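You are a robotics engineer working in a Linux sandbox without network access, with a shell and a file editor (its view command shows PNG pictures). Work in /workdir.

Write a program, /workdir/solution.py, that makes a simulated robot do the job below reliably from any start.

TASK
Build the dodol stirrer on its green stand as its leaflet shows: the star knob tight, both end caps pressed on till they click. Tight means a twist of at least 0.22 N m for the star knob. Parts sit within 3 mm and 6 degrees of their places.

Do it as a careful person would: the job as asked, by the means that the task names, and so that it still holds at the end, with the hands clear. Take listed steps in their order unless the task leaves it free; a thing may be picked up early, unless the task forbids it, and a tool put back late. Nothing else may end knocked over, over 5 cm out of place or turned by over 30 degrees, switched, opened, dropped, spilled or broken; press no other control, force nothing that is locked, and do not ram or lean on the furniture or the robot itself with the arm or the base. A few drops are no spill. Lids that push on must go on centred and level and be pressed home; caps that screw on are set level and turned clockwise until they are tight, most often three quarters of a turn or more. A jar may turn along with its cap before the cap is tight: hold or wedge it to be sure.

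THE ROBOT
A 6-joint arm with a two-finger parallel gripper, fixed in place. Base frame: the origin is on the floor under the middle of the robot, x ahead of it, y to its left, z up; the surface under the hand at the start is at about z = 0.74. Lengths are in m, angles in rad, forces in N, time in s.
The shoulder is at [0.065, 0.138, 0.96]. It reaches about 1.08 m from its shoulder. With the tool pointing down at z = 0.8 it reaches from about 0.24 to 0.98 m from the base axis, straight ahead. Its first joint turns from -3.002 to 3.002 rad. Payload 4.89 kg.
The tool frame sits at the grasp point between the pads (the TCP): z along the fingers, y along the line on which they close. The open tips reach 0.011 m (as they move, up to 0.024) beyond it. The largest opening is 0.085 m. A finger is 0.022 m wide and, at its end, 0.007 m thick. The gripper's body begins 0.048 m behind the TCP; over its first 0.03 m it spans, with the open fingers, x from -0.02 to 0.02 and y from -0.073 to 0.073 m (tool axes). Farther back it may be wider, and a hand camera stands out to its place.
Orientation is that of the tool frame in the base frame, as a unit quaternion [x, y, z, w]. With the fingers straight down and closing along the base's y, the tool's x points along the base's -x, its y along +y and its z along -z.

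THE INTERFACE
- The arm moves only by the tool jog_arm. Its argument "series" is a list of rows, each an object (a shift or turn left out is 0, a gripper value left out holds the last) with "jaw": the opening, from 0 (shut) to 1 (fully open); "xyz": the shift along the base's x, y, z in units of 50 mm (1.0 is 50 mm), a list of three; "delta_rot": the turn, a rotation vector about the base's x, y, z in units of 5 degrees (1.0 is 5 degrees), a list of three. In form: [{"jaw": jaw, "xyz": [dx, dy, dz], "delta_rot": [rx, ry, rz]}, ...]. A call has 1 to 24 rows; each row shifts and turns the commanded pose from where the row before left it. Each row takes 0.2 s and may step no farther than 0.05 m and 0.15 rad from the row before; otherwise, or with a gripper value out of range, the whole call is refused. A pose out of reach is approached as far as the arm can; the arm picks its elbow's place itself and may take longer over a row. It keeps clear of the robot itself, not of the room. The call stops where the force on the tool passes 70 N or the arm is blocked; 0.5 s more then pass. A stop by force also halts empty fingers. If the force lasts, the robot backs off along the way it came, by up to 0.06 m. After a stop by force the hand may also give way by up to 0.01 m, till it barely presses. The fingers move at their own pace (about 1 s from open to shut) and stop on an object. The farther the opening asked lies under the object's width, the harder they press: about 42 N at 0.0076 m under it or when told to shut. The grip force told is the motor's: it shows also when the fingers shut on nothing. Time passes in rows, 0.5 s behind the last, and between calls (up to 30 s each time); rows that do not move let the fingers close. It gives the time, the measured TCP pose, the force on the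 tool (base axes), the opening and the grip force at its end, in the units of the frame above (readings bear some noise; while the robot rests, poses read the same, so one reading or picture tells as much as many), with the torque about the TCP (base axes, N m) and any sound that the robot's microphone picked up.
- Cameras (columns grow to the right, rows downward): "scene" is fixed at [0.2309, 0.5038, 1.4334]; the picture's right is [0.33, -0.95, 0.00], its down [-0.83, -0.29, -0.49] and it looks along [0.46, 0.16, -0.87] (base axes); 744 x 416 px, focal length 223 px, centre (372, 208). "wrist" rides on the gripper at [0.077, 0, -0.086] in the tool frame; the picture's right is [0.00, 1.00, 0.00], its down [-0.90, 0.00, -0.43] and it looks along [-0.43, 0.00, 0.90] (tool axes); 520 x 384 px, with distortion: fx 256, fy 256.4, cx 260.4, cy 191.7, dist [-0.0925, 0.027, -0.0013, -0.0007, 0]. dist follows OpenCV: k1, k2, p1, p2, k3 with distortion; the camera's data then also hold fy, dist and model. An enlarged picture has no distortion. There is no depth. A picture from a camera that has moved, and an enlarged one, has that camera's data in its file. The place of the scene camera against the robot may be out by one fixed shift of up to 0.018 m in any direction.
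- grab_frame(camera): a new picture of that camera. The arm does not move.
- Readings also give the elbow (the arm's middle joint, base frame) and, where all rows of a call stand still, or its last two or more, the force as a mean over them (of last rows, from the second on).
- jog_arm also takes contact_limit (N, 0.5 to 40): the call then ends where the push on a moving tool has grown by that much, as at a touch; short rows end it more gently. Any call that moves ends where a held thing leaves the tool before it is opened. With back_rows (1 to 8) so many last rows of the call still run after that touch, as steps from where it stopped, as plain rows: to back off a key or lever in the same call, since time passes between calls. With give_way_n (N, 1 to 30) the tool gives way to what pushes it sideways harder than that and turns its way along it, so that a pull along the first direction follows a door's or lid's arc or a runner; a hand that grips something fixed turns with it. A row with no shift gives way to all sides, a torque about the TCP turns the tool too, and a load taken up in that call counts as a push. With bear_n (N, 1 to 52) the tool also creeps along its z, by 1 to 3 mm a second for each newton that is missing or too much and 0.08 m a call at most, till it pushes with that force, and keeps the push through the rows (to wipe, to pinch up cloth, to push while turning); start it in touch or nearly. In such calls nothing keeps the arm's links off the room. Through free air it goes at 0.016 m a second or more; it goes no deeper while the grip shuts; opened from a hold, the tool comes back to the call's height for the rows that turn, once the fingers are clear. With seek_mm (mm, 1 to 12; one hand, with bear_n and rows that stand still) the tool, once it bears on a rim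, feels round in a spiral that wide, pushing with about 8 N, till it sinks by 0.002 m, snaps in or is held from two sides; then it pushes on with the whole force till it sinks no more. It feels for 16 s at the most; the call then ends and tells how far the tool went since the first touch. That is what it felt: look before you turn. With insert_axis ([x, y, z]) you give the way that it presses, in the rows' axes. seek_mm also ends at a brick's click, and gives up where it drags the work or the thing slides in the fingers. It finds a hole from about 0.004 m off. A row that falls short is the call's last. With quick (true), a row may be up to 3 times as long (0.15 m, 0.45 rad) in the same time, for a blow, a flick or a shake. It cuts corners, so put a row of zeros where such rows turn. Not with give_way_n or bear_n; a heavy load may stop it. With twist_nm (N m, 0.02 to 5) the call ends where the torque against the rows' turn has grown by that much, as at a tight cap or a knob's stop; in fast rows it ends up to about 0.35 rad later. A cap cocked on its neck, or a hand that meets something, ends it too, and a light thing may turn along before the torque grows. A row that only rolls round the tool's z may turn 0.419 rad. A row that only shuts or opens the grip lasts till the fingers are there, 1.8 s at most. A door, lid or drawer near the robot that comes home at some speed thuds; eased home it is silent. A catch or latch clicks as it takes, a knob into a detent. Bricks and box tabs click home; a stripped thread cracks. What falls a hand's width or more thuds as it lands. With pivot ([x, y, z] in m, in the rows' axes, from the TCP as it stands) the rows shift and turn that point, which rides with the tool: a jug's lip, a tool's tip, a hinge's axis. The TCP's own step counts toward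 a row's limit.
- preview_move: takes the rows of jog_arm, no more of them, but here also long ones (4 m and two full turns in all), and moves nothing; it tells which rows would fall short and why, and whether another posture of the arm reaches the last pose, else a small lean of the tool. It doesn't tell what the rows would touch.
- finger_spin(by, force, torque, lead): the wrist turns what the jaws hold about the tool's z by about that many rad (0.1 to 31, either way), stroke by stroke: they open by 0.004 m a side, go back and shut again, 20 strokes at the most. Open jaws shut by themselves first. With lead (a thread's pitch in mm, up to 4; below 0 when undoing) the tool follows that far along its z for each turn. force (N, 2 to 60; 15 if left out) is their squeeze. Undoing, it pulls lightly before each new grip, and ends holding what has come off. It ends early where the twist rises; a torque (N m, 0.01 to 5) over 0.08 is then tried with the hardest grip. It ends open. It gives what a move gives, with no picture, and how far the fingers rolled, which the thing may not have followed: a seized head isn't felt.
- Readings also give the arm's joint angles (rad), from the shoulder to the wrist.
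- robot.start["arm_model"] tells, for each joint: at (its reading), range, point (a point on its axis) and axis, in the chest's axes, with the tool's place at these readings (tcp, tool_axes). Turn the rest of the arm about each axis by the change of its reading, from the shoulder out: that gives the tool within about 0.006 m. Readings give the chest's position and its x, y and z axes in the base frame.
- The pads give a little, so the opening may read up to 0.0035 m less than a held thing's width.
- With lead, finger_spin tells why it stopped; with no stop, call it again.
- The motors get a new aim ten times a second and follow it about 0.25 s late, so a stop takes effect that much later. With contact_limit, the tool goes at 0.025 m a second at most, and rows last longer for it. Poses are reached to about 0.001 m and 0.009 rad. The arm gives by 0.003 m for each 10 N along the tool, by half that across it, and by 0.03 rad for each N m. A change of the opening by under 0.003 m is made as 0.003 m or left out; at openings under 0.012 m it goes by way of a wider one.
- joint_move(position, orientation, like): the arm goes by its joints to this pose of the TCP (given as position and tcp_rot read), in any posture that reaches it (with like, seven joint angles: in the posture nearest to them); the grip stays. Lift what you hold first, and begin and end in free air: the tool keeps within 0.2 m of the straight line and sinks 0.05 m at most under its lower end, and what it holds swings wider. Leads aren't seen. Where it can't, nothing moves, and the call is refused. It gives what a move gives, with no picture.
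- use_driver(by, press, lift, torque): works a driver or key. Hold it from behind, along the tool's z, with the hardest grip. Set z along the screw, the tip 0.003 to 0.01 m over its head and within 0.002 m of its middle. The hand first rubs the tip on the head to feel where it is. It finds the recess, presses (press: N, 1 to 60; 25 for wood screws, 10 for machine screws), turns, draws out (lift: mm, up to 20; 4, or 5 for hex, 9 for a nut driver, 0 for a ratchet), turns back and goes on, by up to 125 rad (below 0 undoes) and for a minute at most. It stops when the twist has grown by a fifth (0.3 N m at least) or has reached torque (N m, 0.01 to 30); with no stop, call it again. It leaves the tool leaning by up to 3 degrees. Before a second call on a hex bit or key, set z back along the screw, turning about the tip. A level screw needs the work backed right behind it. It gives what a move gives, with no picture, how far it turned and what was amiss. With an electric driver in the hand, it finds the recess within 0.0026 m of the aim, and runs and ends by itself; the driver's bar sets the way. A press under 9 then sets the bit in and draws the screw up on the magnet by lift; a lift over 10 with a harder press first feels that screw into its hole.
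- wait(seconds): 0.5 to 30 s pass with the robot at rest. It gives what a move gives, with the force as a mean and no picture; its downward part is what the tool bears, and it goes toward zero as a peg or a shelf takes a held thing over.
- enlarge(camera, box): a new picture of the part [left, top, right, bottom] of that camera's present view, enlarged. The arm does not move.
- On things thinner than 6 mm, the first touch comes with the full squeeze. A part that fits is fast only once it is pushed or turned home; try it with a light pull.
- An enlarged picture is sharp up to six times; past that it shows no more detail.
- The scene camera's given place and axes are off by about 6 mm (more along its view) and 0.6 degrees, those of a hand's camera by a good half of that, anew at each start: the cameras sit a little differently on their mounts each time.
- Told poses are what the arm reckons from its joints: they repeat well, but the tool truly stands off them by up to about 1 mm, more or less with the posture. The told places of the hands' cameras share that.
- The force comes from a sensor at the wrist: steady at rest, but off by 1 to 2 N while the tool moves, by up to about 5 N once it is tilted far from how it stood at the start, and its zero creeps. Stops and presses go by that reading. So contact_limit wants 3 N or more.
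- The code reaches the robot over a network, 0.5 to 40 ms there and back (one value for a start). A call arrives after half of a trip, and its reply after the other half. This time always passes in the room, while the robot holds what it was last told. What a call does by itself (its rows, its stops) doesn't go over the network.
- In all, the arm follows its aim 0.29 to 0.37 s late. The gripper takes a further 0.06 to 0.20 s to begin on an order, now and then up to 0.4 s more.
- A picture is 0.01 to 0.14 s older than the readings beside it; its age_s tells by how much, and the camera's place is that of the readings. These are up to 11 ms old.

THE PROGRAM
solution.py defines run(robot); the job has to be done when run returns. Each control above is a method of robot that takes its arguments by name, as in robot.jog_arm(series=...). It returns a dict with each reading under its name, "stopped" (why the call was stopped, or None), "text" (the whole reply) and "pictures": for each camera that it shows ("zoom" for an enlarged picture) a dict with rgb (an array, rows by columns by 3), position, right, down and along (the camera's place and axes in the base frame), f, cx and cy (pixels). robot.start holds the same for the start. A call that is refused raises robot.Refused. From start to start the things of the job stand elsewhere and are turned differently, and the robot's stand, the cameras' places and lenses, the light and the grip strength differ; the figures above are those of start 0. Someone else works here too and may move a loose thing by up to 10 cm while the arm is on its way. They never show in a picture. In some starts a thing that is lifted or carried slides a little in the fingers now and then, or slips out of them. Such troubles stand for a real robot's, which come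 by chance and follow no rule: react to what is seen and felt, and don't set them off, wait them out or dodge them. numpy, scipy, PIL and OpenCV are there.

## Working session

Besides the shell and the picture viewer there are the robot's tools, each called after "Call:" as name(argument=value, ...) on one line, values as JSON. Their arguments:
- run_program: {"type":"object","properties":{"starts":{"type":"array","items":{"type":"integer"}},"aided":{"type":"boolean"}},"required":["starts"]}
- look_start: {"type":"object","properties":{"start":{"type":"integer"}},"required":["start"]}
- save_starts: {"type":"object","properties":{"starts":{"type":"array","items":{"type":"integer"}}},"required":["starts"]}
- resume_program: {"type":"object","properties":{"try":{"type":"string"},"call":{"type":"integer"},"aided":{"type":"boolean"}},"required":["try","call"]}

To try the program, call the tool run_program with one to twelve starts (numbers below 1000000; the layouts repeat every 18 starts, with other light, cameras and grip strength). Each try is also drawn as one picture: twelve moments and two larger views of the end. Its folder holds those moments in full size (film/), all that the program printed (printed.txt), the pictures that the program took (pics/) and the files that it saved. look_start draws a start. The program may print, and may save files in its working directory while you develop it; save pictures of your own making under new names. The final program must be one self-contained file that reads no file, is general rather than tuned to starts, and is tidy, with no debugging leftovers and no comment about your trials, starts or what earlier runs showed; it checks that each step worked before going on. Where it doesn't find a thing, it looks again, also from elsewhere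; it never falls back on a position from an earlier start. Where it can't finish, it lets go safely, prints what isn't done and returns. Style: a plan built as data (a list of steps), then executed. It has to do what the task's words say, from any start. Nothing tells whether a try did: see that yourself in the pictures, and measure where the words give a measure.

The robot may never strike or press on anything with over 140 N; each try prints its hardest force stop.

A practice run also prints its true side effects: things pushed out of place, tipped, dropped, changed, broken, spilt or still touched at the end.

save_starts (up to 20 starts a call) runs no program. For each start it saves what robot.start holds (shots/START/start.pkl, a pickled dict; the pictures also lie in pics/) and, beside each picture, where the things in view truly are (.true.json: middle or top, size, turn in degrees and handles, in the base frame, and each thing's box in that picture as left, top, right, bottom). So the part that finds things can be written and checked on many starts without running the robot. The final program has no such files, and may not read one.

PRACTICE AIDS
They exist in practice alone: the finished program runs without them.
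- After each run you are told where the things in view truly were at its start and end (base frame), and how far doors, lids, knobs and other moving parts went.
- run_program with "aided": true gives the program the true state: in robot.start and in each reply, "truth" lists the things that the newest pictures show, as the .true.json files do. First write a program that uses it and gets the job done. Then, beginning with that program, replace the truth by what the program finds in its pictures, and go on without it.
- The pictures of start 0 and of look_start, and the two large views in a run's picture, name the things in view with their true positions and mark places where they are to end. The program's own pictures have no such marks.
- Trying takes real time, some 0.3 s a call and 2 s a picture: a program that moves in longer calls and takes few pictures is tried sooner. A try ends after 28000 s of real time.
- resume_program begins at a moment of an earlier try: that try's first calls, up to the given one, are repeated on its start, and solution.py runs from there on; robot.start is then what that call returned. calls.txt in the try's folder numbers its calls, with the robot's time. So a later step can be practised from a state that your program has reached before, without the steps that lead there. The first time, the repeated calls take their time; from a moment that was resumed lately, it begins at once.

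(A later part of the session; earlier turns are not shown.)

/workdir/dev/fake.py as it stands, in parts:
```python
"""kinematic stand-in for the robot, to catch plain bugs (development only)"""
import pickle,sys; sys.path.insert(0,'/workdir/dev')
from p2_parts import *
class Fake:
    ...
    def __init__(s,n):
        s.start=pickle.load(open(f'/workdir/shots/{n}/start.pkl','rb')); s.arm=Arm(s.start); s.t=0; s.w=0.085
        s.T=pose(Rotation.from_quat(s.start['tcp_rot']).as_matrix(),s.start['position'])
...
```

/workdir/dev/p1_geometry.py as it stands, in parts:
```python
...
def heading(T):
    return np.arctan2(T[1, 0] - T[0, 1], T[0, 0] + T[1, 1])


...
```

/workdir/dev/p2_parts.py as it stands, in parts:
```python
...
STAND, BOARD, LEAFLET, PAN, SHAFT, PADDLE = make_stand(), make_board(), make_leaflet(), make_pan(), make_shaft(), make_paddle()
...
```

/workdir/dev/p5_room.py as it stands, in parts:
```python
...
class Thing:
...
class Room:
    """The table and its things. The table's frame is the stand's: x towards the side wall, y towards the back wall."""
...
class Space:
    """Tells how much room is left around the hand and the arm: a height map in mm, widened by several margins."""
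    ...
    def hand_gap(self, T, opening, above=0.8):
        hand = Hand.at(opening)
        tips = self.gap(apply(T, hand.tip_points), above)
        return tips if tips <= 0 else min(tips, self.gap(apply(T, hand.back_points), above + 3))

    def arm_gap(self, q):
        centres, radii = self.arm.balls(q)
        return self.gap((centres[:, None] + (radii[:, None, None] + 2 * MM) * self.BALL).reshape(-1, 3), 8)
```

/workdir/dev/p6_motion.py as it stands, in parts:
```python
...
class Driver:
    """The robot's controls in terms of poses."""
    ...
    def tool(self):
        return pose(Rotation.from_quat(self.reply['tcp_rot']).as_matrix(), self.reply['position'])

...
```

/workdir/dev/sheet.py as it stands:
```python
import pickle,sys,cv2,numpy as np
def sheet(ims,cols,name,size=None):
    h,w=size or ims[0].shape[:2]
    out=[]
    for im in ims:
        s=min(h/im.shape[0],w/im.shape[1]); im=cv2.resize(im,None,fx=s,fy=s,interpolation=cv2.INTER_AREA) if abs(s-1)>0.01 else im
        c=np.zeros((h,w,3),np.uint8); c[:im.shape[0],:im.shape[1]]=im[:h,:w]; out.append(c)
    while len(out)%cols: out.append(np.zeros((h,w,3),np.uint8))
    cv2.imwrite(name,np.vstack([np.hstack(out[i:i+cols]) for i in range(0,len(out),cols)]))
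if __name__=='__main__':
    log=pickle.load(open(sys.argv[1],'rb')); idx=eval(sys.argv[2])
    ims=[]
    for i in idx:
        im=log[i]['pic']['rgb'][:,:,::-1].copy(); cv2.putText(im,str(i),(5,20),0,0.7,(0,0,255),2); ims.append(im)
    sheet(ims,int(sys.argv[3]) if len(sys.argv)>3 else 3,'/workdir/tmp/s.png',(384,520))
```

Call:
run_program(starts=[21,22,23,24,25,26,27,28,29,30,31,32], aided=true)

```text
start 21: the program ran to its end; ended at 22 s after 42 calls; force stops 0; side effects: none; picture: runs/009_start21/film.png
truly, at the start (base frame, m): stirrer pan middle [0.17, 0.585, 0.776], turned -150.0 degrees; paddle shaft middle [0.846, 0.352, 0.821], turned -33.0 degrees; stirrer paddle middle [0.526, 0.562, 0.782], turned -104.0 degrees; stirrer paddle middle [0.714, 0.369, 0.754], turned 28.0 degrees; stirrer paddle middle [0.636, 0.498, 0.757], turned -83.0 degrees; gear arm middle [0.334, 0.305, 0.786], turned -114.0 degrees; brass bush middle [0.506, 0.364, 0.753], turned -135.0 degrees; large gear middle [0.505, 0.218, 0.757], turned 176.0 degrees; small gear middle [0.715, 0.102, 0.769], turned 21.0 degrees; crank middle [0.612, 0.316, 0.772], turned 28.0 degrees; star knob middle [0.435, 0.557, 0.763], turned 141.0 degrees; yellow end cap middle [0.413, 0.481, 0.758], turned -98.0 degrees; blue end cap middle [0.74, 0.156, 0.748], turned -37.0 degrees
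truly, at the end (base frame, m): stirrer pan middle [0.17, 0.585, 0.776], turned -150.0 degrees; paddle shaft middle [0.846, 0.352, 0.821], turned -33.0 degrees; stirrer paddle middle [0.526, 0.562, 0.782], turned -104.0 degrees; stirrer paddle middle [0.714, 0.369, 0.754], turned 28.0 degrees; stirrer paddle middle [0.636, 0.498, 0.757], turned -83.0 degrees; gear arm middle [0.334, 0.305, 0.786], turned -114.0 degrees; brass bush middle [0.506, 0.364, 0.753], turned -135.0 degrees; large gear middle [0.505, 0.218, 0.757], turned 176.0 degrees; small gear middle [0.715, 0.102, 0.769], turned 21.0 degrees; crank middle [0.612, 0.316, 0.772], turned 28.0 degrees; star knob middle [0.435, 0.557, 0.763], turned 141.0 degrees; yellow end cap middle [0.413, 0.481, 0.758], turned -98.0 degrees; blue end cap middle [0.74, 0.156, 0.748], turned -37.0 degrees; stirrer leaflet middle [0.576, 0.771, 0.873], turned -47.0 degrees; stirrer parts board middle [0.686, 0.318, 0.769], turned -45.0 degrees
done 22.4 35.05600333213806

start 22: the program ran to its end; ended at 23 s after 42 calls; force stops 0; side effects: none; picture: runs/009_start22/film.png
truly, at the start (base frame, m): stirrer pan middle [0.24, 0.769, 0.776], turned -147.0 degrees; paddle shaft middle [0.859, 0.433, 0.821], turned 65.0 degrees; stirrer paddle middle [0.589, 0.637, 0.756], turned 53.0 degrees; stirrer paddle middle [0.462, 0.567, 0.765], turned -165.0 degrees; stirrer paddle middle [0.725, 0.548, 0.782], turned -45.0 degrees; gear arm middle [0.306, 0.439, 0.786], turned 143.0 degrees; brass bush middle [0.449, 0.417, 0.751], turned 163.0 degrees; large gear middle [0.41, 0.23, 0.751], turned -117.0 degrees; small gear middle [0.678, 0.308, 0.777], turned -2.0 degrees; crank middle [0.71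, 0.189, 0.768], turned -78.0 degrees; star knob middle [0.615, 0.519, 0.753], turned -139.0 degrees; yellow end cap middle [0.811, 0.27, 0.748], turned -59.0 degrees; blue end cap middle [0.552, 0.359, 0.756], turned 80.0 degrees
truly, at the end (base frame, m): stirrer pan middle [0.24, 0.769, 0.776], turned -147.0 degrees; paddle shaft middle [0.859, 0.433, 0.821], turned 65.0 degrees; stirrer paddle middle [0.589, 0.637, 0.756], turned 53.0 degrees; stirrer paddle middle [0.462, 0.567, 0.765], turned -165.0 degrees; stirrer paddle middle [0.725, 0.548, 0.782], turned -45.0 degrees; gear arm middle [0.306, 0.439, 0.786], turned 143.0 degrees; brass bush middle [0.449, 0.417, 0.751], turned 163.0 degrees; large gear middle [0.41, 0.23, 0.751], turned -117.0 degrees; star knob middle [0.615, 0.519, 0.753], turned -139.0 degrees; yellow end cap middle [0.811, 0.27, 0.748], turned -59.0 degrees; blue end cap middle [0.552, 0.359, 0.756], turned 80.0 degrees; stirrer leaflet middle [0.611, 0.823, 0.873], turned -45.0 degrees; stirrer parts board middle [0.686, 0.389, 0.769], turned -45.0 degrees
done 23.0 34.446168422698975

start 23: the program ran to its end; ended at 21 s after 40 calls; force stops 0; side effects: none; picture: runs/009_start23/film.png
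truly, at the start (base frame, m): stirrer pan middle [0.537, 0.392, 0.776], turned 9.0 degrees; paddle shaft middle [0.748, -0.36, 0.821], turned 98.0 degrees; stirrer paddle middle [0.727, -0.13, 0.771], turned 0.0 degrees; stirrer paddle middle [0.472, -0.038, 0.746], turned -88.0 degrees; stirrer paddle middle [0.765, -0.033, 0.756], turned 156.0 degrees; gear arm middle [0.416, 0.064, 0.786], turned -93.0 degrees; brass bush middle [0.421, -0.132, 0.751], turned 148.0 degrees; large gear middle [0.476, -0.345, 0.758], turned -98.0 degrees; small gear middle [0.87, -0.18, 0.769], turned 134.0 degrees; crank middle [0.554, -0.202, 0.772], turned 135.0 degrees; star knob middle [0.657, 0.032, 0.763], turned 10.0 degrees; yellow end cap middle [0.454, -0.23, 0.748], turned -133.0 degrees; blue end cap middle [0.436, -0.436, 0.748], turned 10.0 degrees; stirrer parts board middle [0.66, -0.26, 0.769], turned -90.0 degrees
truly, at the end (base frame, m): stirrer pan middle [0.537, 0.392, 0.776], turned 9.0 degrees; paddle shaft middle [0.748, -0.36, 0.821], turned 98.0 degrees; stirrer paddle middle [0.727, -0.13, 0.771], turned 0.0 degrees; stirrer paddle middle [0.472, -0.038, 0.746], turned -88.0 degrees; stirrer paddle middle [0.765, -0.033, 0.756], turned 156.0 degrees; gear arm middle [0.416, 0.064, 0.786], turned -93.0 degrees; brass bush middle [0.421, -0.132, 0.751], turned 148.0 degrees; large gear middle [0.476, -0.345, 0.758], turned -98.0 degrees; small gear middle [0.87, -0.18, 0.769], turned 134.0 degrees; crank middle [0.554, -0.202, 0.772], turned 135.0 degrees; star knob middle [0.657, 0.032, 0.763], turned 10.0 degrees; yellow end cap middle [0.454, -0.23, 0.748], turned -133.0 degrees; blue end cap middle [0.436, -0.436, 0.748], turned 10.0 degrees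; stirrer leaflet middle [0.914, 0.1, 0.873], turned -90.0 degrees; stirrer parts board middle [0.66, -0.26, 0.769], turned -90.0 degrees
done 21.4 32.108776569366455

start 24: the program ran to its end; ended at 26 s after 40 calls; force stops 0; side effects: none; picture: runs/009_start24/film.png
truly, at the start (base frame, m): stirrer pan middle [0.465, 0.438, 0.776], turned 121.0 degrees; paddle shaft middle [0.808, -0.225, 0.821], turned -81.0 degrees; stirrer paddle middle [0.782, 0.194, 0.758], turned 93.0 degrees; stirrer paddle middle [0.545, -0.318, 0.754], turned -106.0 degrees; stirrer paddle middle [0.592, 0.0, 0.753], turned -87.0 degrees; gear arm middle [0.433, -0.244, 0.786], turned -86.0 degrees; brass bush middle [0.528, -0.192, 0.759], turned -39.0 degrees; large gear middle [0.421, 0.145, 0.751], turned -147.0 degrees; small gear middle [0.651, -0.108, 0.777], turned -65.0 degrees; crank middle [0.595, -0.317, 0.772], turned 106.0 degrees; star knob middle [0.63, 0.126, 0.763], turned 89.0 degrees; stirrer leaflet middle [0.909, 0.181, 0.873], turned -90.0 degrees
truly, at the end (base frame, m): stirrer pan middle [0.465, 0.438, 0.776], turned 121.0 degrees; paddle shaft middle [0.808, -0.225, 0.821], turned -81.0 degrees; stirrer paddle middle [0.782, 0.194, 0.758], turned 93.0 degrees; stirrer paddle middle [0.545, -0.318, 0.754], turned -106.0 degrees; stirrer paddle middle [0.592, 0.0, 0.753], turned -87.0 degrees; gear arm middle [0.433, -0.244, 0.786], turned -86.0 degrees; brass bush middle [0.528, -0.192, 0.759], turned -39.0 degrees; large gear middle [0.421, 0.145, 0.751], turned -147.0 degrees; small gear middle [0.651, -0.108, 0.777], turned -65.0 degrees; crank middle [0.595, -0.317, 0.772], turned 106.0 degrees; star knob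 middle [0.63, 0.126, 0.763], turned 89.0 degrees; blue end cap middle [0.738, -0.393, 0.748], turned 55.0 degrees; stirrer leaflet middle [0.909, 0.181, 0.873], turned -90.0 degrees; stirrer parts board middle [0.673, -0.205, 0.769], turned -91.0 degrees
done 25.6 36.47844576835632

start 25: the program ran to its end; ended at 24 s after 42 calls; force stops 0; side effects: none; picture: runs/009_start25/film.png
truly, at the start (base frame, m): stirrer pan middle [0.272, 0.766, 0.776], turned -38.0 degrees; paddle shaft middle [0.845, 0.446, 0.821], turned -39.0 degrees; stirrer paddle middle [0.665, 0.444, 0.754], turned 114.0 degrees; stirrer paddle middle [0.571, 0.703, 0.764], turned -44.0 degrees; stirrer paddle middle [0.845, 0.589, 0.75], turned 83.0 degrees; gear arm middle [0.315, 0.441, 0.786], turned -117.0 degrees; brass bush middle [0.491, 0.344, 0.751], turned 25.0 degrees; large gear middle [0.606, 0.376, 0.759], turned 31.0 degrees; small gear middle [0.655, 0.205, 0.773], turned -174.0 degrees; crank middle [0.777, 0.332, 0.772], turned 162.0 degrees; star knob middle [0.913, 0.308, 0.753], turned -135.0 degrees; yellow end cap middle [0.446, 0.503, 0.749], turned 128.0 degrees; blue end cap middle [0.579, 0.188, 0.748], turned 124.0 degrees
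truly, at the end (base frame, m): stirrer pan middle [0.272, 0.766, 0.776], turned -38.0 degrees; paddle shaft middle [0.845, 0.446, 0.821], turned -39.0 degrees; stirrer paddle middle [0.665, 0.444, 0.754], turned 114.0 degrees; stirrer paddle middle [0.571, 0.703, 0.764], turned -44.0 degrees; stirrer paddle middle [0.845, 0.589, 0.75], turned 83.0 degrees; gear arm middle [0.315, 0.441, 0.786], turned -117.0 degrees; brass bush middle [0.491, 0.344, 0.751], turned 25.0 degrees; large gear middle [0.606, 0.376, 0.759], turned 31.0 degrees; small gear middle [0.655, 0.205, 0.773], turned -174.0 degrees; crank middle [0.777, 0.332, 0.772], turned 162.0 degrees; star knob middle [0.913, 0.308, 0.753], turned -135.0 degrees; yellow end cap middle [0.446, 0.503, 0.749], turned 128.0 degrees; blue end cap middle [0.579, 0.188, 0.748], turned 124.0 degrees; stirrer leaflet middle [0.63, 0.807, 0.873], turned -44.0 degrees; stirrer parts board middle [0.749, 0.391, 0.769], turned -45.0 degrees
done 24.5 33.706368923187256

start 26: the program ran to its end; ended at 24 s after 40 calls; force stops 0; side effects: none; picture: runs/009_start26/film.png
truly, at the start (base frame, m): stirrer pan middle [0.643, 0.539, 0.776], turned -92.0 degrees; paddle shaft middle [0.89, -0.231, 0.821], turned 0.0 degrees; stirrer paddle middle [0.68, 0.001, 0.746], turned -76.0 degrees; stirrer paddle middle [0.731, -0.321, 0.746], turned 74.0 degrees; stirrer paddle middle [0.888, 0.048, 0.756], turned 152.0 degrees; gear arm middle [0.606, 0.251, 0.786], turned -122.0 degrees; brass bush middle [0.627, -0.007, 0.751], turned -49.0 degrees; large gear middle [0.519, -0.2, 0.751], turned 77.0 degrees; small gear middle [0.666, -0.138, 0.777], turned 159.0 degrees; crank middle [0.777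, 0.034, 0.774], turned -119.0 degrees; star knob middle [0.742, -0.218, 0.761], turned -178.0 degrees; yellow end cap middle [0.541, 0.061, 0.748], turned 125.0 degrees; blue end cap middle [0.945, 0.126, 0.749], turned 87.0 degrees
truly, at the end (base frame, m): stirrer pan middle [0.643, 0.539, 0.776], turned -92.0 degrees; paddle shaft middle [0.89, -0.231, 0.821], turned 0.0 degrees; stirrer paddle middle [0.68, 0.001, 0.746], turned -76.0 degrees; stirrer paddle middle [0.731, -0.321, 0.746], turned 74.0 degrees; stirrer paddle middle [0.888, 0.048, 0.756], turned 152.0 degrees; gear arm middle [0.606, 0.251, 0.786], turned -122.0 degrees; brass bush middle [0.627, -0.007, 0.751], turned -49.0 degrees; large gear middle [0.519, -0.2, 0.751], turned 77.0 degrees; small gear middle [0.666, -0.138, 0.777], turned 159.0 degrees; crank middle [0.777, 0.034, 0.774], turned -119.0 degrees; star knob middle [0.742, -0.218, 0.761], turned -178.0 degrees; yellow end cap middle [0.541, 0.061, 0.748], turned 125.0 degrees; blue end cap middle [0.945, 0.126, 0.749], turned 87.0 degrees; stirrer leaflet middle [1.054, 0.215, 0.873], turned -90.0 degrees; stirrer parts board middle [0.81, -0.16, 0.769], turned -90.0 degrees
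done 23.8 34.58732986450195

start 27: the program ran to its end; ended at 24 s after 12 calls; force stops 0; side effects: none; picture: runs/009_start27/film.png
truly, at the start (base frame, m): stirrer pan middle [0.171, 0.796, 0.776], turned -94.0 degrees; paddle shaft middle [0.864, 0.301, 0.786], turned -159.0 degrees; stirrer paddle middle [0.457, 0.615, 0.756], turned -43.0 degrees; stirrer paddle middle [0.477, 0.391, 0.75], turned 25.0 degrees; stirrer paddle middle [0.688, 0.298, 0.754], turned 114.0 degrees; gear arm middle [0.348, 0.527, 0.786], turned -49.0 degrees; brass bush middle [0.796, 0.245, 0.751], turned -47.0 degrees; large gear middle [0.573, 0.359, 0.759], turned -47.0 degrees; small gear middle [0.42, 0.327, 0.769], turned 120.0 degrees; crank middle [0.639, 0.467, 0.772], turned -4.0 degrees; star knob middle [0.319, 0.463, 0.753], turned -49.0 degrees; yellow end cap middle [0.507, 0.171, 0.748], turned 88.0 degrees; stirrer parts board middle [0.705, 0.393, 0.769], turned -47.0 degrees
truly, at the end (base frame, m): stirrer pan middle [0.171, 0.796, 0.776], turned -94.0 degrees; paddle shaft middle [0.864, 0.301, 0.786], turned -159.0 degrees; stirrer paddle middle [0.457, 0.615, 0.756], turned -43.0 degrees; stirrer paddle middle [0.477, 0.391, 0.75], turned 25.0 degrees; stirrer paddle middle [0.688, 0.298, 0.754], turned 114.0 degrees; gear arm middle [0.348, 0.527, 0.786], turned -49.0 degrees; brass bush middle [0.796, 0.245, 0.751], turned -47.0 degrees; large gear middle [0.573, 0.359, 0.759], turned -47.0 degrees; small gear middle [0.42, 0.327, 0.769], turned 120.0 degrees; crank middle [0.639, 0.467, 0.772], turned -4.0 degrees; star knob middle [0.319, 0.463, 0.753], turned -49.0 degrees; yellow end cap middle [0.507, 0.171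, 0.748], turned 88.0 degrees; blue end cap middle [0.792, 0.559, 0.756], turned 24.0 degrees; stirrer leaflet middle [0.532, 0.877, 0.873], turned -40.0 degrees; stirrer parts board middle [0.705, 0.393, 0.769], turned -47.0 degrees
trouble no free way
trouble no free way
trouble no free way
trouble no free way
trouble no free way
trouble no free way
trouble no free way
trouble no free way
trouble no free way
trouble no free way
trouble no free way
trouble no free way
trouble no free way
trouble no free way
trouble no free way
trouble no free way
trouble no free way
trouble no free way
trouble no free way
trouble no free way
trouble no free way
trouble no free way
trouble no free way
trouble no free way
trouble no free way
trouble no free way
trouble no free way
trouble no free way
no view (0.28, -0.24, 0) 90
trouble no free way
trouble no free way
trouble no free way
trouble no free way
trouble no free way
trouble no free way
trouble no free way
trouble no free way
trouble no free way
trouble no free way
trouble no free way
trouble no free way
trouble no free way
trouble no free way
trouble no free way
trouble no free way
trouble no free way
trouble no free way
trouble no free way
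no view (0.3, 0.08, 0) 90
trouble no free way
trouble no free way
trouble no free way
trouble no free way
trouble no free way
trouble no free way
trouble no free way
trouble no free way
trouble no free way
trouble no free way
trouble no free way
trouble no free way
trouble no free way
trouble no free way
trouble no free way
trouble no free way
trouble no free way
trouble no free way
trouble no free way
trouble no free way
trouble no free way
trouble no free way
trouble no free way
trouble no free way
trouble no free way
trouble no free way
trouble no free way
trouble no free way
trouble no free way
trouble no free way
no view (-0.03, 0.02, 0) 90
trouble no free way
trouble no free way
trouble no free way
trouble no free way
trouble no free way
trouble no free way
trouble no free way
trouble no free way
trouble no free way
trouble no free way
trouble no free way
trouble no free way
trouble no free way
trouble no free way
trouble no free way
trouble no free way
trouble no free way
trouble no free way
trouble no free way
trouble no free way
trouble no free way
trouble no free way
trouble no free way
trouble no free way
trouble no free way
trouble no free way
trouble no free way
trouble no free way
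trouble no free way
trouble no free way
trouble no free way
trouble no free way
trouble no free way
trouble no free way
trouble no free way
trouble no free way
trouble no free way
trouble no free way
trouble no free way
trouble no free way
trouble no free way
no view (-0.15, -0.25, 0) 90
done 24.0 31.537243604660034

start 28: the program ran to its end; ended at 24 s after 42 calls; force stops 0; side effects: none; picture: runs/009_start28/film.png
truly, at the start (base frame, m): stirrer pan middle [0.171, 0.768, 0.776], turned -122.0 degrees; paddle shaft middle [0.79, 0.162, 0.814], turned 138.0 degrees; stirrer paddle middle [0.647, 0.209, 0.754], turned 86.0 degrees; stirrer paddle middle [0.575, 0.589, 0.756], turned 27.0 degrees; stirrer paddle middle [0.516, 0.434, 0.758], turned 145.0 degrees; gear arm middle [0.308, 0.36, 0.786], turned 26.0 degrees; brass bush middle [0.443, 0.354, 0.751], turned -148.0 degrees; large gear middle [0.54, 0.286, 0.759], turned 44.0 degrees; small gear middle [0.391, 0.283, 0.769], turned -178.0 degrees; crank middle [0.417, 0.174, 0.764], turned 50.0 degrees; star knob middle [0.563, 0.395, 0.753], turned -74.0 degrees; yellow end cap middle [0.438, 0.6, 0.758], turned -119.0 degrees; blue end cap middle [0.689, 0.277, 0.756], turned 88.0 degrees
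truly, at the end (base frame, m): stirrer pan middle [0.171, 0.768, 0.776], turned -122.0 degrees; paddle shaft middle [0.79, 0.162, 0.814], turned 138.0 degrees; stirrer paddle middle [0.647, 0.209, 0.754], turned 86.0 degrees; stirrer paddle middle [0.575, 0.589, 0.756], turned 27.0 degrees; stirrer paddle middle [0.516, 0.434, 0.758], turned 145.0 degrees; gear arm middle [0.308, 0.36, 0.786], turned 26.0 degrees; brass bush middle [0.443, 0.354, 0.751], turned -148.0 degrees; large gear middle [0.54, 0.286, 0.759], turned 44.0 degrees; small gear middle [0.391, 0.283, 0.769], turned -178.0 degrees; crank middle [0.417, 0.174, 0.764], turned 50.0 degrees; star knob middle [0.563, 0.395, 0.753], turned -74.0 degrees; yellow end cap middle [0.438, 0.6, 0.758], turned -119.0 degrees; blue end cap middle [0.689, 0.277, 0.756], turned 88.0 degrees; stirrer leaflet middle [0.611, 0.752, 0.873], turned -45.0 degrees; stirrer parts board middle [0.708, 0.315, 0.769], turned -39.0 degrees
done 23.6 35.778396129608154

start 29: the program ran to its end; ended at 23 s after 12 calls; force stops 0; side effects: none; picture: runs/009_start29/film.png
truly, at the start (base frame, m): stirrer pan middle [0.2, 0.89, 0.776], turned 128.0 degrees; paddle shaft middle [0.854, 0.466, 0.821], turned 47.0 degrees; stirrer paddle middle [0.483, 0.696, 0.756], turned 78.0 degrees; stirrer paddle middle [0.719, 0.301, 0.752], turned 109.0 degrees; stirrer paddle middle [0.829, 0.626, 0.746], turned 80.0 degrees; gear arm middle [0.334, 0.467, 0.786], turned 125.0 degrees; brass bush middle [0.675, 0.39, 0.759], turned 99.0 degrees; large gear middle [0.588, 0.5, 0.759], turned 43.0 degrees; small gear middle [0.81, 0.346, 0.769], turned -108.0 degrees; crank middle [0.689, 0.224,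 0.764], turned 137.0 degrees; star knob middle [0.479, 0.316, 0.753], turned 50.0 degrees; yellow end cap middle [0.419, 0.516, 0.748], turned 122.0 degrees; blue end cap middle [0.494, 0.581, 0.758], turned 109.0 degrees
truly, at the end (base frame, m): stirrer pan middle [0.2, 0.89, 0.776], turned 128.0 degrees; paddle shaft middle [0.854, 0.466, 0.821], turned 47.0 degrees; stirrer paddle middle [0.483, 0.696, 0.756], turned 78.0 degrees; stirrer paddle middle [0.829, 0.626, 0.746], turned 80.0 degrees; gear arm middle [0.334, 0.467, 0.786], turned 125.0 degrees; large gear middle [0.588, 0.5, 0.759], turned 43.0 degrees; small gear middle [0.81, 0.346, 0.769], turned -108.0 degrees; crank middle [0.689, 0.224, 0.764], turned 137.0 degrees; star knob middle [0.479, 0.316, 0.753], turned 50.0 degrees; yellow end cap middle [0.419, 0.516, 0.748], turned 122.0 degrees; blue end cap middle [0.494, 0.581, 0.758], turned 109.0 degrees; stirrer leaflet middle [0.598, 0.899, 0.873], turned -45.0 degrees; stirrer parts board middle [0.686, 0.46, 0.769], turned -45.0 degrees
trouble no free way
trouble no free way
trouble no free way
trouble no free way
trouble no free way
trouble no free way
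trouble no free way
trouble no free way
trouble no free way
trouble no free way
trouble no free way
trouble no free way
trouble no free way
trouble no free way
trouble no free way
trouble no free way
trouble no free way
trouble no free way
trouble no free way
trouble no free way
trouble no free way
trouble no free way
trouble no free way
trouble no free way
trouble no free way
trouble no free way
trouble no free way
trouble no free way
trouble no free way
trouble no free way
trouble no free way
trouble no free way
trouble no free way
trouble no free way
trouble no free way
trouble no free way
no view (0.28, -0.24, 0) 90
trouble no free way
trouble no free way
trouble no free way
trouble no free way
trouble no free way
trouble no free way
trouble no free way
trouble no free way
trouble no free way
trouble no free way
trouble no free way
trouble no free way
no view (0.3, 0.08, 0) 90
trouble no free way
trouble no free way
trouble no free way
trouble no free way
trouble no free way
trouble no free way
trouble no free way
trouble no free way
trouble no free way
trouble no free way
trouble no free way
trouble no free way
trouble no free way
trouble no free way
trouble no free way
trouble no free way
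trouble no free way
trouble no free way
trouble no free way
trouble no free way
no view (-0.03, 0.02, 0) 90
trouble no free way
trouble no free way
trouble no free way
trouble no free way
trouble no free way
trouble no free way
trouble no free way
trouble no free way
trouble no free way
trouble no free way
trouble no free way
trouble no free way
trouble no free way
trouble no free way
trouble no free way
trouble no free way
trouble no free way
trouble no free way
trouble no free way
trouble no free way
trouble no free way
trouble no free way
trouble no free way
trouble no free way
trouble no free way
trouble no free way
trouble no free way
trouble no free way
trouble no free way
trouble no free way
trouble no free way
trouble no free way
trouble no free way
trouble no free way
trouble no free way
trouble no free way
trouble no free way
trouble no free way
trouble no free way
trouble no free way
trouble no free way
trouble no free way
trouble no free way
no view (-0.15, -0.25, 0) 90
done 22.6 32.31165599822998

start 30: the program ran to its end; ended at 24 s after 42 calls; force stops 0; side effects: none; picture: runs/009_start30/film.png
truly, at the start (base frame, m): stirrer pan middle [0.195, 0.808, 0.776], turned 140.0 degrees; paddle shaft middle [0.821, 0.406, 0.821], turned 128.0 degrees; stirrer paddle middle [0.795, 0.505, 0.746], turned -134.0 degrees; stirrer paddle middle [0.438, 0.537, 0.756], turned 96.0 degrees; stirrer paddle middle [0.497, 0.583, 0.756], turned 107.0 degrees; gear arm middle [0.323, 0.43, 0.786], turned 131.0 degrees; brass bush middle [0.766, 0.137, 0.751], turned 139.0 degrees; large gear middle [0.531, 0.186, 0.756], turned 18.0 degrees; small gear middle [0.494, 0.043, 0.769], turned -160.0 degrees; crank middle [0.75, 0.256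, 0.772], turned -165.0 degrees; star knob middle [0.425, 0.316, 0.753], turned -151.0 degrees; yellow end cap middle [0.659, 0.497, 0.749], turned 46.0 degrees; blue end cap middle [0.52, 0.48, 0.758], turned 3.0 degrees
truly, at the end (base frame, m): stirrer pan middle [0.195, 0.808, 0.776], turned 140.0 degrees; paddle shaft middle [0.821, 0.406, 0.821], turned 128.0 degrees; stirrer paddle middle [0.795, 0.505, 0.746], turned -134.0 degrees; stirrer paddle middle [0.438, 0.537, 0.756], turned 96.0 degrees; stirrer paddle middle [0.497, 0.583, 0.756], turned 107.0 degrees; gear arm middle [0.323, 0.43, 0.786], turned 131.0 degrees; brass bush middle [0.766, 0.137, 0.751], turned 139.0 degrees; large gear middle [0.531, 0.186, 0.756], turned 18.0 degrees; small gear middle [0.494, 0.043, 0.769], turned -160.0 degrees; crank middle [0.75, 0.256, 0.772], turned -165.0 degrees; star knob middle [0.425, 0.316, 0.753], turned -151.0 degrees; yellow end cap middle [0.659, 0.497, 0.749], turned 46.0 degrees; blue end cap middle [0.52, 0.48, 0.758], turned 3.0 degrees; stirrer leaflet middle [0.611, 0.752, 0.873], turned -45.0 degrees; stirrer parts board middle [0.686, 0.318, 0.769], turned -45.0 degrees
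done 23.8 35.496798515319824

start 31: the program ran to its end; ended at 0 s after 2 calls; force stops 0; side effects: none; picture: runs/009_start31/film.png
truly, at the start (base frame, m): stirrer pan middle [0.146, 0.802, 0.776], turned -59.0 degrees; paddle shaft middle [0.825, 0.442, 0.821], turned -125.0 degrees; stirrer paddle middle [0.407, 0.511, 0.746], turned -144.0 degrees; stirrer paddle middle [0.459, 0.557, 0.756], turned -33.0 degrees; stirrer paddle middle [0.444, 0.731, 0.762], turned 33.0 degrees; gear arm middle [0.323, 0.454, 0.786], turned -45.0 degrees; brass bush middle [0.712, 0.238, 0.751], turned -107.0 degrees; large gear middle [0.532, 0.422, 0.759], turned 102.0 degrees; small gear middle [0.552, 0.281, 0.777], turned -94.0 degrees; crank middle [0.688, 0.317, 0.772], turned 73.0 degrees; star knob middle [0.53, 0.643, 0.763], turned 30.0 degrees; yellow end cap middle [0.485, 0.67, 0.758], turned 109.0 degrees; blue end cap middle [0.442, 0.245, 0.748], turned 75.0 degrees; stirrer parts board middle [0.651, 0.424, 0.769], turned -45.0 degrees
truly, at the end (base frame, m): stirrer pan middle [0.146, 0.802, 0.776], turned -59.0 degrees; paddle shaft middle [0.825, 0.442, 0.821], turned -125.0 degrees; stirrer paddle middle [0.407, 0.511, 0.746], turned -144.0 degrees; stirrer paddle middle [0.459, 0.557, 0.756], turned -33.0 degrees; stirrer paddle middle [0.444, 0.731, 0.762], turned 33.0 degrees; gear arm middle [0.323, 0.454, 0.786], turned -45.0 degrees; brass bush middle [0.712, 0.238, 0.751], turned -107.0 degrees; large gear middle [0.532, 0.422, 0.759], turned 102.0 degrees; small gear middle [0.552, 0.281, 0.777], turned -94.0 degrees; crank middle [0.688, 0.317, 0.772], turned 73.0 degrees; star knob middle [0.53,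 0.643, 0.763], turned 30.0 degrees; yellow end cap middle [0.485, 0.67, 0.758], turned 109.0 degrees; blue end cap middle [0.442, 0.245, 0.748], turned 75.0 degrees; stirrer parts board middle [0.651, 0.424, 0.769], turned -45.0 degrees
no view (0.28, -0.24, 0) 90
no view (0.3, 0.08, 0) 90
no view (-0.03, 0.02, 0) 90
no view (-0.15, -0.25, 0) 90
no view (0.05, 0, 0) 180
no view (0.05, 0, 0) 90
no view (0.05, 0, 0) 0
no view (0.05, 0, 0) -50
done 0.0 2.2349839210510254

start 32: the program ran to its end; ended at 24 s after 42 calls; force stops 0; side effects: none; picture: runs/009_start32/film.png
truly, at the start (base frame, m): stirrer pan middle [0.182, 0.707, 0.776], turned -36.0 degrees; paddle shaft middle [0.856, 0.448, 0.821], turned -139.0 degrees; stirrer paddle middle [0.595, 0.631, 0.756], turned -58.0 degrees; stirrer paddle middle [0.658, 0.288, 0.754], turned -15.0 degrees; stirrer paddle middle [0.449, 0.597, 0.756], turned 90.0 degrees; gear arm middle [0.367, 0.417, 0.786], turned -57.0 degrees; brass bush middle [0.513, 0.157, 0.751], turned 160.0 degrees; large gear middle [0.601, 0.37, 0.759], turned -47.0 degrees; small gear middle [0.534, 0.071, 0.769], turned 7.0 degrees; crank middle [0.467, 0.241, 0.764], turned 121.0 degrees; star knob middle [0.507, 0.659, 0.763], turned -107.0 degrees; yellow end cap middle [0.516, 0.433, 0.748], turned -165.0 degrees; blue end cap middle [0.524, 0.532, 0.758], turned -76.0 degrees
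truly, at the end (base frame, m): stirrer pan middle [0.182, 0.707, 0.776], turned -36.0 degrees; paddle shaft middle [0.856, 0.448, 0.821], turned -139.0 degrees; stirrer paddle middle [0.595, 0.631, 0.756], turned -58.0 degrees; stirrer paddle middle [0.658, 0.288, 0.754], turned -15.0 degrees; stirrer paddle middle [0.449, 0.597, 0.756], turned 90.0 degrees; gear arm middle [0.367, 0.417, 0.786], turned -57.0 degrees; brass bush middle [0.513, 0.157, 0.751], turned 160.0 degrees; large gear middle [0.601, 0.37, 0.759], turned -47.0 degrees; crank middle [0.467, 0.241, 0.764], turned 121.0 degrees; star knob middle [0.507, 0.659, 0.763], turned -107.0 degrees; yellow end cap middle [0.516, 0.433, 0.748], turned -165.0 degrees; blue end cap middle [0.524, 0.532, 0.758], turned -76.0 degrees; stirrer leaflet middle [0.611, 0.823, 0.873], turned -45.0 degrees; stirrer parts board middle [0.733, 0.404, 0.769], turned -47.0 degrees
done 23.6 36.94321322441101
```

Call:
run_program(starts=[33,34,35,36,37,38], aided=true)

```text
start 33: the program ran to its end; ended at 23 s after 12 calls; force stops 0; side effects: none; picture: runs/010_start33/film.png
truly, at the start (base frame, m): stirrer pan middle [0.18, 0.755, 0.776], turned -93.0 degrees; paddle shaft middle [0.91, 0.441, 0.821], turned -106.0 degrees; stirrer paddle middle [0.505, 0.304, 0.746], turned 164.0 degrees; stirrer paddle middle [0.533, 0.631, 0.756], turned -147.0 degrees; gear arm middle [0.3, 0.467, 0.786], turned 110.0 degrees; brass bush middle [0.713, 0.268, 0.751], turned -130.0 degrees; large gear middle [0.647, 0.187, 0.751], turned -164.0 degrees; small gear middle [0.501, 0.424, 0.769], turned -99.0 degrees; crank middle [0.703, 0.416, 0.772], turned -66.0 degrees; star knob middle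 [0.584, 0.395, 0.753], turned 101.0 degrees; yellow end cap middle [0.707, 0.642, 0.748], turned 114.0 degrees; blue end cap middle [0.448, 0.53, 0.748], turned -84.0 degrees
truly, at the end (base frame, m): stirrer pan middle [0.18, 0.755, 0.776], turned -93.0 degrees; paddle shaft middle [0.91, 0.441, 0.821], turned -106.0 degrees; stirrer paddle middle [0.505, 0.304, 0.746], turned 164.0 degrees; stirrer paddle middle [0.533, 0.631, 0.756], turned -147.0 degrees; stirrer paddle middle [0.922, 0.595, 0.754], turned -14.0 degrees; gear arm middle [0.3, 0.467, 0.786], turned 110.0 degrees; brass bush middle [0.713, 0.268, 0.751], turned -130.0 degrees; large gear middle [0.647, 0.187, 0.751], turned -164.0 degrees; small gear middle [0.501, 0.424, 0.769], turned -99.0 degrees; crank middle [0.703, 0.416, 0.772], turned -66.0 degrees; star knob middle [0.584, 0.395, 0.753], turned 101.0 degrees; yellow end cap middle [0.707, 0.642, 0.748], turned 114.0 degrees; blue end cap middle [0.448, 0.53, 0.748], turned -84.0 degrees; stirrer leaflet middle [0.681, 0.823, 0.873], turned -45.0 degrees; stirrer parts board middle [0.842, 0.463, 0.769], turned -43.0 degrees
trouble no free way
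trouble no free way
trouble no free way
trouble no free way
trouble no free way
trouble no free way
trouble no free way
trouble no free way
trouble no free way
trouble no free way
trouble no free way
trouble no free way
trouble no free way
trouble no free way
trouble no free way
trouble no free way
trouble no free way
trouble no free way
trouble no free way
trouble no free way
trouble no free way
trouble no free way
trouble no free way
trouble no free way
trouble no free way
trouble no free way
trouble no free way
trouble no free way
trouble no free way
trouble no free way
trouble no free way
trouble no free way
trouble no free way
trouble no free way
trouble no free way
trouble no free way
trouble no free way
no view (0.28, -0.24, 0) 90
trouble no free way
trouble no free way
trouble no free way
trouble no free way
trouble no free way
trouble no free way
trouble no free way
trouble no free way
trouble no free way
trouble no free way
trouble no free way
trouble no free way
trouble no free way
trouble no free way
no view (0.3, 0.08, 0) 90
trouble no free way
trouble no free way
trouble no free way
trouble no free way
trouble no free way
trouble no free way
trouble no free way
trouble no free way
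trouble no free way
trouble no free way
trouble no free way
trouble no free way
trouble no free way
trouble no free way
trouble no free way
trouble no free way
trouble no free way
trouble no free way
trouble no free way
trouble no free way
trouble no free way
trouble no free way
trouble no free way
trouble no free way
trouble no free way
no view (-0.03, 0.02, 0) 90
trouble no free way
trouble no free way
trouble no free way
trouble no free way
trouble no free way
trouble no free way
trouble no free way
trouble no free way
trouble no free way
trouble no free way
trouble no free way
trouble no free way
trouble no free way
trouble no free way
trouble no free way
trouble no free way
trouble no free way
trouble no free way
trouble no free way
trouble no free way
trouble no free way
trouble no free way
trouble no free way
trouble no free way
trouble no free way
trouble no free way
trouble no free way
trouble no free way
trouble no free way
trouble no free way
trouble no free way
trouble no free way
trouble no free way
trouble no free way
trouble no free way
trouble no free way
trouble no free way
trouble no free way
trouble no free way
trouble no free way
trouble no free way
no view (-0.15, -0.25, 0) 90
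done 23.3 31.176580905914307

start 34: the program ran to its end; ended at 23 s after 42 calls; force stops 0; side effects: none; picture: runs/010_start34/film.png
truly, at the start (base frame, m): stirrer pan middle [0.221, 0.861, 0.776], turned 37.0 degrees; paddle shaft middle [0.792, 0.488, 0.821], turned -45.0 degrees; stirrer paddle middle [0.819, 0.637, 0.746], turned -165.0 degrees; stirrer paddle middle [0.491, 0.709, 0.756], turned 170.0 degrees; stirrer paddle middle [0.649, 0.678, 0.754], turned 43.0 degrees; gear arm middle [0.317, 0.515, 0.786], turned -94.0 degrees; brass bush middle [0.591, 0.327, 0.759], turned -147.0 degrees; large gear middle [0.519, 0.403, 0.759], turned 38.0 degrees; small gear middle [0.689, 0.209, 0.769], turned -48.0 degrees; crank middle [0.502, 0.57, 0.774], turned 64.0 degrees; star knob middle [0.433, 0.613, 0.763], turned 77.0 degrees; yellow end cap middle [0.559, 0.666, 0.758], turned -13.0 degrees; blue end cap middle [0.769, 0.313, 0.748], turned 70.0 degrees
truly, at the end (base frame, m): stirrer pan middle [0.221, 0.861, 0.776], turned 37.0 degrees; paddle shaft middle [0.792, 0.488, 0.821], turned -45.0 degrees; stirrer paddle middle [0.819, 0.637, 0.746], turned -165.0 degrees; stirrer paddle middle [0.491, 0.709, 0.756], turned 170.0 degrees; stirrer paddle middle [0.649, 0.678, 0.754], turned 43.0 degrees; gear arm middle [0.317, 0.515, 0.786], turned -94.0 degrees; brass bush middle [0.591, 0.327, 0.759], turned -147.0 degrees; large gear middle [0.519, 0.403, 0.759], turned 38.0 degrees; small gear middle [0.689, 0.209, 0.769], turned -48.0 degrees; crank middle [0.502, 0.57, 0.774], turned 64.0 degrees; star knob middle [0.433, 0.613, 0.763], turned 77.0 degrees; yellow end cap middle [0.559, 0.666, 0.758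], turned -13.0 degrees; stirrer leaflet middle [0.611, 0.894, 0.873], turned -45.0 degrees; stirrer parts board middle [0.686, 0.46, 0.769], turned -45.0 degrees
done 23.2 31.94687271118164

start 35: the program ran to its end; ended at 24 s after 42 calls; force stops 0; side effects: none; picture: runs/010_start35/film.png
truly, at the start (base frame, m): stirrer pan middle [0.164, 0.736, 0.776], turned 164.0 degrees; paddle shaft middle [0.926, 0.485, 0.813], turned -85.0 degrees; stirrer paddle middle [0.612, 0.36, 0.754], turned 33.0 degrees; stirrer paddle middle [0.785, 0.294, 0.752], turned 103.0 degrees; stirrer paddle middle [0.615, 0.514, 0.755], turned 129.0 degrees; gear arm middle [0.335, 0.464, 0.786], turned -133.0 degrees; brass bush middle [0.678, 0.435, 0.759], turned -140.0 degrees; large gear middle [0.476, 0.221, 0.751], turned -38.0 degrees; small gear middle [0.523, 0.704, 0.779], turned -108.0 degrees; crank middle [0.397, 0.427, 0.764], turned 41.0 degrees; star knob middle [0.8, 0.664, 0.753], turned 88.0 degrees; yellow end cap middle [0.47, 0.472, 0.748], turned 108.0 degrees; blue end cap middle [0.538, 0.339, 0.749], turned -47.0 degrees
truly, at the end (base frame, m): stirrer pan middle [0.164, 0.736, 0.776], turned 164.0 degrees; paddle shaft middle [0.926, 0.485, 0.813], turned -85.0 degrees; stirrer paddle middle [0.612, 0.36, 0.754], turned 33.0 degrees; stirrer paddle middle [0.615, 0.514, 0.755], turned 129.0 degrees; gear arm middle [0.335, 0.464, 0.786], turned -133.0 degrees; brass bush middle [0.678, 0.435, 0.759], turned -140.0 degrees; large gear middle [0.476, 0.221, 0.751], turned -38.0 degrees; small gear middle [0.523, 0.704, 0.779], turned -108.0 degrees; crank middle [0.397, 0.427, 0.764], turned 41.0 degrees; star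 knob middle [0.8, 0.664, 0.753], turned 88.0 degrees; yellow end cap middle [0.47, 0.472, 0.748], turned 108.0 degrees; blue end cap middle [0.538, 0.339, 0.749], turned -47.0 degrees; stirrer leaflet middle [0.629, 0.857, 0.873], turned -45.0 degrees; stirrer parts board middle [0.721, 0.424, 0.769], turned -45.0 degrees
done 23.6 34.17587089538574

start 36: the program ran to its end; ended at 24 s after 42 calls; force stops 0; side effects: none; picture: runs/010_start36/film.png
truly, at the start (base frame, m): stirrer pan middle [0.135, 0.727, 0.776], turned 58.0 degrees; paddle shaft middle [0.76, 0.54, 0.813], turned -129.0 degrees; stirrer paddle middle [0.446, 0.652, 0.756], turned 52.0 degrees; stirrer paddle middle [0.391, 0.59, 0.756], turned 56.0 degrees; stirrer paddle middle [0.667, 0.166, 0.751], turned -84.0 degrees; gear arm middle [0.269, 0.336, 0.786], turned -128.0 degrees; brass bush middle [0.539, 0.434, 0.753], turned -137.0 degrees; large gear middle [0.434, 0.274, 0.756], turned 146.0 degrees; small gear middle [0.566, 0.56, 0.779], turned 169.0 degrees; crank middle [0.64, 0.358, 0.772], turned -110.0 degrees; star knob middle [0.471, 0.515, 0.763], turned -138.0 degrees; yellow end cap middle [0.817, 0.269, 0.748], turned 113.0 degrees; blue end cap middle [0.498, 0.395, 0.748], turned 77.0 degrees
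truly, at the end (base frame, m): stirrer pan middle [0.135, 0.727, 0.776], turned 58.0 degrees; paddle shaft middle [0.76, 0.54, 0.813], turned -129.0 degrees; stirrer paddle middle [0.446, 0.652, 0.756], turned 52.0 degrees; stirrer paddle middle [0.391, 0.59, 0.756], turned 56.0 degrees; stirrer paddle middle [0.667, 0.166, 0.751], turned -84.0 degrees; gear arm middle [0.269, 0.336, 0.786], turned -128.0 degrees; brass bush middle [0.539, 0.434, 0.753], turned -137.0 degrees; large gear middle [0.434, 0.274, 0.756], turned 146.0 degrees; small gear middle [0.566, 0.56, 0.779], turned 169.0 degrees; crank middle [0.64, 0.358, 0.772], turned -110.0 degrees; star knob middle [0.471, 0.515, 0.763], turned -138.0 degrees; yellow end cap middle [0.817, 0.269, 0.748], turned 113.0 degrees; blue end cap middle [0.498, 0.395, 0.748], turned 77.0 degrees; stirrer leaflet middle [0.554, 0.788, 0.873], turned -46.0 degrees; stirrer parts board middle [0.651, 0.354, 0.769], turned -45.0 degrees
done 24.3 33.33851504325867

start 37: the program ran to its end; ended at 23 s after 42 calls; force stops 0; side effects: none; picture: runs/010_start37/film.png
truly, at the start (base frame, m): stirrer pan middle [0.01, 0.856, 0.776], turned -121.0 degrees; paddle shaft middle [0.711, 0.447, 0.821], turned -137.0 degrees; stirrer paddle middle [0.573, 0.459, 0.754], turned 36.0 degrees; stirrer paddle middle [0.326, 0.538, 0.753], turned 78.0 degrees; stirrer paddle middle [0.668, 0.605, 0.752], turned 41.0 degrees; gear arm middle [0.165, 0.489, 0.786], turned 139.0 degrees; brass bush middle [0.535, 0.398, 0.759], turned 80.0 degrees; large gear middle [0.315, 0.327, 0.751], turned 64.0 degrees; small gear middle [0.456, 0.319, 0.777], turned -28.0 degrees; crank middle [0.475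, 0.519, 0.764], turned -138.0 degrees; star knob middle [0.444, 0.198, 0.753], turned -8.0 degrees; yellow end cap middle [0.567, 0.188, 0.748], turned -145.0 degrees; blue end cap middle [0.673, 0.279, 0.748], turned -9.0 degrees
truly, at the end (base frame, m): stirrer pan middle [0.01, 0.856, 0.776], turned -121.0 degrees; paddle shaft middle [0.711, 0.447, 0.821], turned -137.0 degrees; stirrer paddle middle [0.573, 0.459, 0.754], turned 36.0 degrees; stirrer paddle middle [0.326, 0.538, 0.753], turned 78.0 degrees; stirrer paddle middle [0.668, 0.605, 0.752], turned 41.0 degrees; gear arm middle [0.165, 0.489, 0.786], turned 139.0 degrees; brass bush middle [0.535, 0.398, 0.759], turned 80.0 degrees; large gear middle [0.315, 0.327, 0.751], turned 64.0 degrees; small gear middle [0.456, 0.319, 0.777], turned -28.0 degrees; crank middle [0.475, 0.519, 0.764], turned -138.0 degrees; star knob middle [0.444, 0.198, 0.753], turned -8.0 degrees; yellow end cap middle [0.567, 0.188, 0.748], turned -145.0 degrees; blue end cap middle [0.673, 0.279, 0.748], turned -9.0 degrees; stirrer leaflet middle [0.436, 0.928, 0.873], turned -46.0 degrees; stirrer parts board middle [0.58, 0.424, 0.769], turned -45.0 degrees
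done 22.8 33.44629383087158

start 38: the program ran to its end; ended at 22 s after 42 calls; force stops 0; side effects: none; picture: runs/010_start38/film.png
truly, at the start (base frame, m): stirrer pan middle [0.074, 0.783, 0.776], turned -173.0 degrees; paddle shaft middle [0.692, 0.309, 0.821], turned 136.0 degrees; stirrer paddle middle [0.456, 0.511, 0.756], turned -131.0 degrees; stirrer paddle middle [0.429, 0.744, 0.761], turned 177.0 degrees; stirrer paddle middle [0.349, 0.628, 0.756], turned -60.0 degrees; gear arm middle [0.222, 0.499, 0.786], turned -1.0 degrees; brass bush middle [0.371, 0.397, 0.751], turned 15.0 degrees; large gear middle [0.371, 0.117, 0.751], turned -77.0 degrees; small gear middle [0.589, 0.429, 0.777], turned -45.0 degrees; crank middle [0.537, 0.585, 0.774], turned -82.0 degrees; star knob middle [0.487, 0.655, 0.763], turned -67.0 degrees; yellow end cap middle [0.346, 0.272, 0.748], turned 123.0 degrees; blue end cap middle [0.42, 0.646, 0.758], turned -38.0 degrees; stirrer parts board middle [0.68, 0.394, 0.769], turned -37.0 degrees
truly, at the end (base frame, m): stirrer pan middle [0.074, 0.783, 0.776], turned -173.0 degrees; paddle shaft middle [0.692, 0.309, 0.821], turned 136.0 degrees; stirrer paddle middle [0.456, 0.511, 0.756], turned -131.0 degrees; stirrer paddle middle [0.429, 0.744, 0.761], turned 177.0 degrees; stirrer paddle middle [0.349, 0.628, 0.756], turned -60.0 degrees; gear arm middle [0.222, 0.499, 0.786], turned -1.0 degrees; brass bush middle [0.371, 0.397, 0.751], turned 15.0 degrees; large gear middle [0.371, 0.117, 0.751], turned -77.0 degrees; small gear middle [0.589, 0.429, 0.777], turned -45.0 degrees; crank middle [0.537, 0.585, 0.774], turned -82.0 degrees; star knob middle [0.487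, 0.655, 0.763], turned -67.0 degrees; yellow end cap middle [0.346, 0.272, 0.748], turned 123.0 degrees; blue end cap middle [0.42, 0.646, 0.758], turned -38.0 degrees; stirrer leaflet middle [0.54, 0.823, 0.873], turned -45.0 degrees; stirrer parts board middle [0.68, 0.394, 0.769], turned -37.0 degrees
done 22.4 33.552629470825195
```

```bash
cd /workdir; ls -la --time-style=full-iso runs/0{09,10}_start*/log.pkl | awk '{print $7,$9}'; df -h /workdir | tail -1
```

```text
02:58:49.297034976 runs/009_start21/log.pkl
02:58:58.685035371 runs/009_start22/log.pkl
02:59:09.781277760 runs/009_start23/log.pkl
02:58:49.393034980 runs/009_start24/log.pkl
02:59:10.901228091 runs/009_start25/log.pkl
02:58:48.645034948 runs/009_start26/log.pkl
02:59:09.510420157 runs/009_start27/log.pkl
02:58:58.749035374 runs/009_start28/log.pkl
02:59:07.126383462 runs/009_start29/log.pkl
02:59:00.725035458 runs/009_start30/log.pkl
02:58:27.201113925 runs/009_start31/log.pkl
02:58:51.061035050 runs/009_start32/log.pkl
02:59:59.203784730 runs/010_start33/log.pkl
03:00:01.321038013 runs/010_start34/log.pkl
03:00:03.525038106 runs/010_start35/log.pkl
03:00:10.649038407 runs/010_start36/log.pkl
03:00:12.409038481 runs/010_start37/log.pkl
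03:00:03.445038103 runs/010_start38/log.pkl
/dev/vda        252G  2.2G   79G   3% /
```

```bash
cd /workdir
cd dev; sed -i "s|s.start=pickle.load(open(f'/workdir/shots/{n}/start.pkl','rb'));|s.start=pickle.load(open(f'/workdir/shots/{n}/start.pkl','rb')) if n<18 else pickle.load(open(glob.glob(f'/workdir/runs/0*_start{n}/log.pkl')[0],'rb'))['start'];|; s/^import pickle,sys;/import pickle,sys,glob;/" fake.py
cat > t5.py <<'E'
from fake import *
import runpy
from p6_motion import *
sol=runpy.run_path('/workdir/solution.py'); ims=[]
for n in (27,29,33,31):
    r=Fake(n); d=Driver(r); T=sol['find_stand'](d.scene); print(n,T[:3,3],heading(T)/DEG); T[2,3]=0.74
    room=Room(Thing(STAND,T)); room.side,room.back=0.51,0.33; space=Space(room,d.arm)
    print(d.joints,space.arm_gap(d.joints),space.hand_gap(d.tool,0.085,10),d.tool[:3,3])
    ims.append(d.scene.rgb[:,:,::-1].copy())
from sheet import sheet
sheet(ims,2,'/workdir/tmp/s.png')
E
python t5.py
```

```text
27 [0.47256628 0.64122835 0.74092632] -44.550969960408665
[0.665 0.22  1.597 1.813 1.573 0.667] 12 0 [0.4274 0.4586 1.0374]
29 [0.46354339 0.71532829 0.75380743] -44.596016471663084
[0.819 0.068 1.763 1.831 1.571 0.819] 12 0 [0.3092 0.4625 1.0412]
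33 [0.52341756 0.64549519 0.73389674] -45.18151057648843
[0.834 0.215 1.587 1.801 1.571 0.834] 12 0 [0.3448 0.5141 1.0433]
31 [-0.88866374  0.29278391  0.74142725] -45.18146210990159
[ 0.126 -0.171  1.946  1.773  1.571  0.126] -615.9523746642938 -591.3165680567273 [0.4516 0.1842 1.0572]
```

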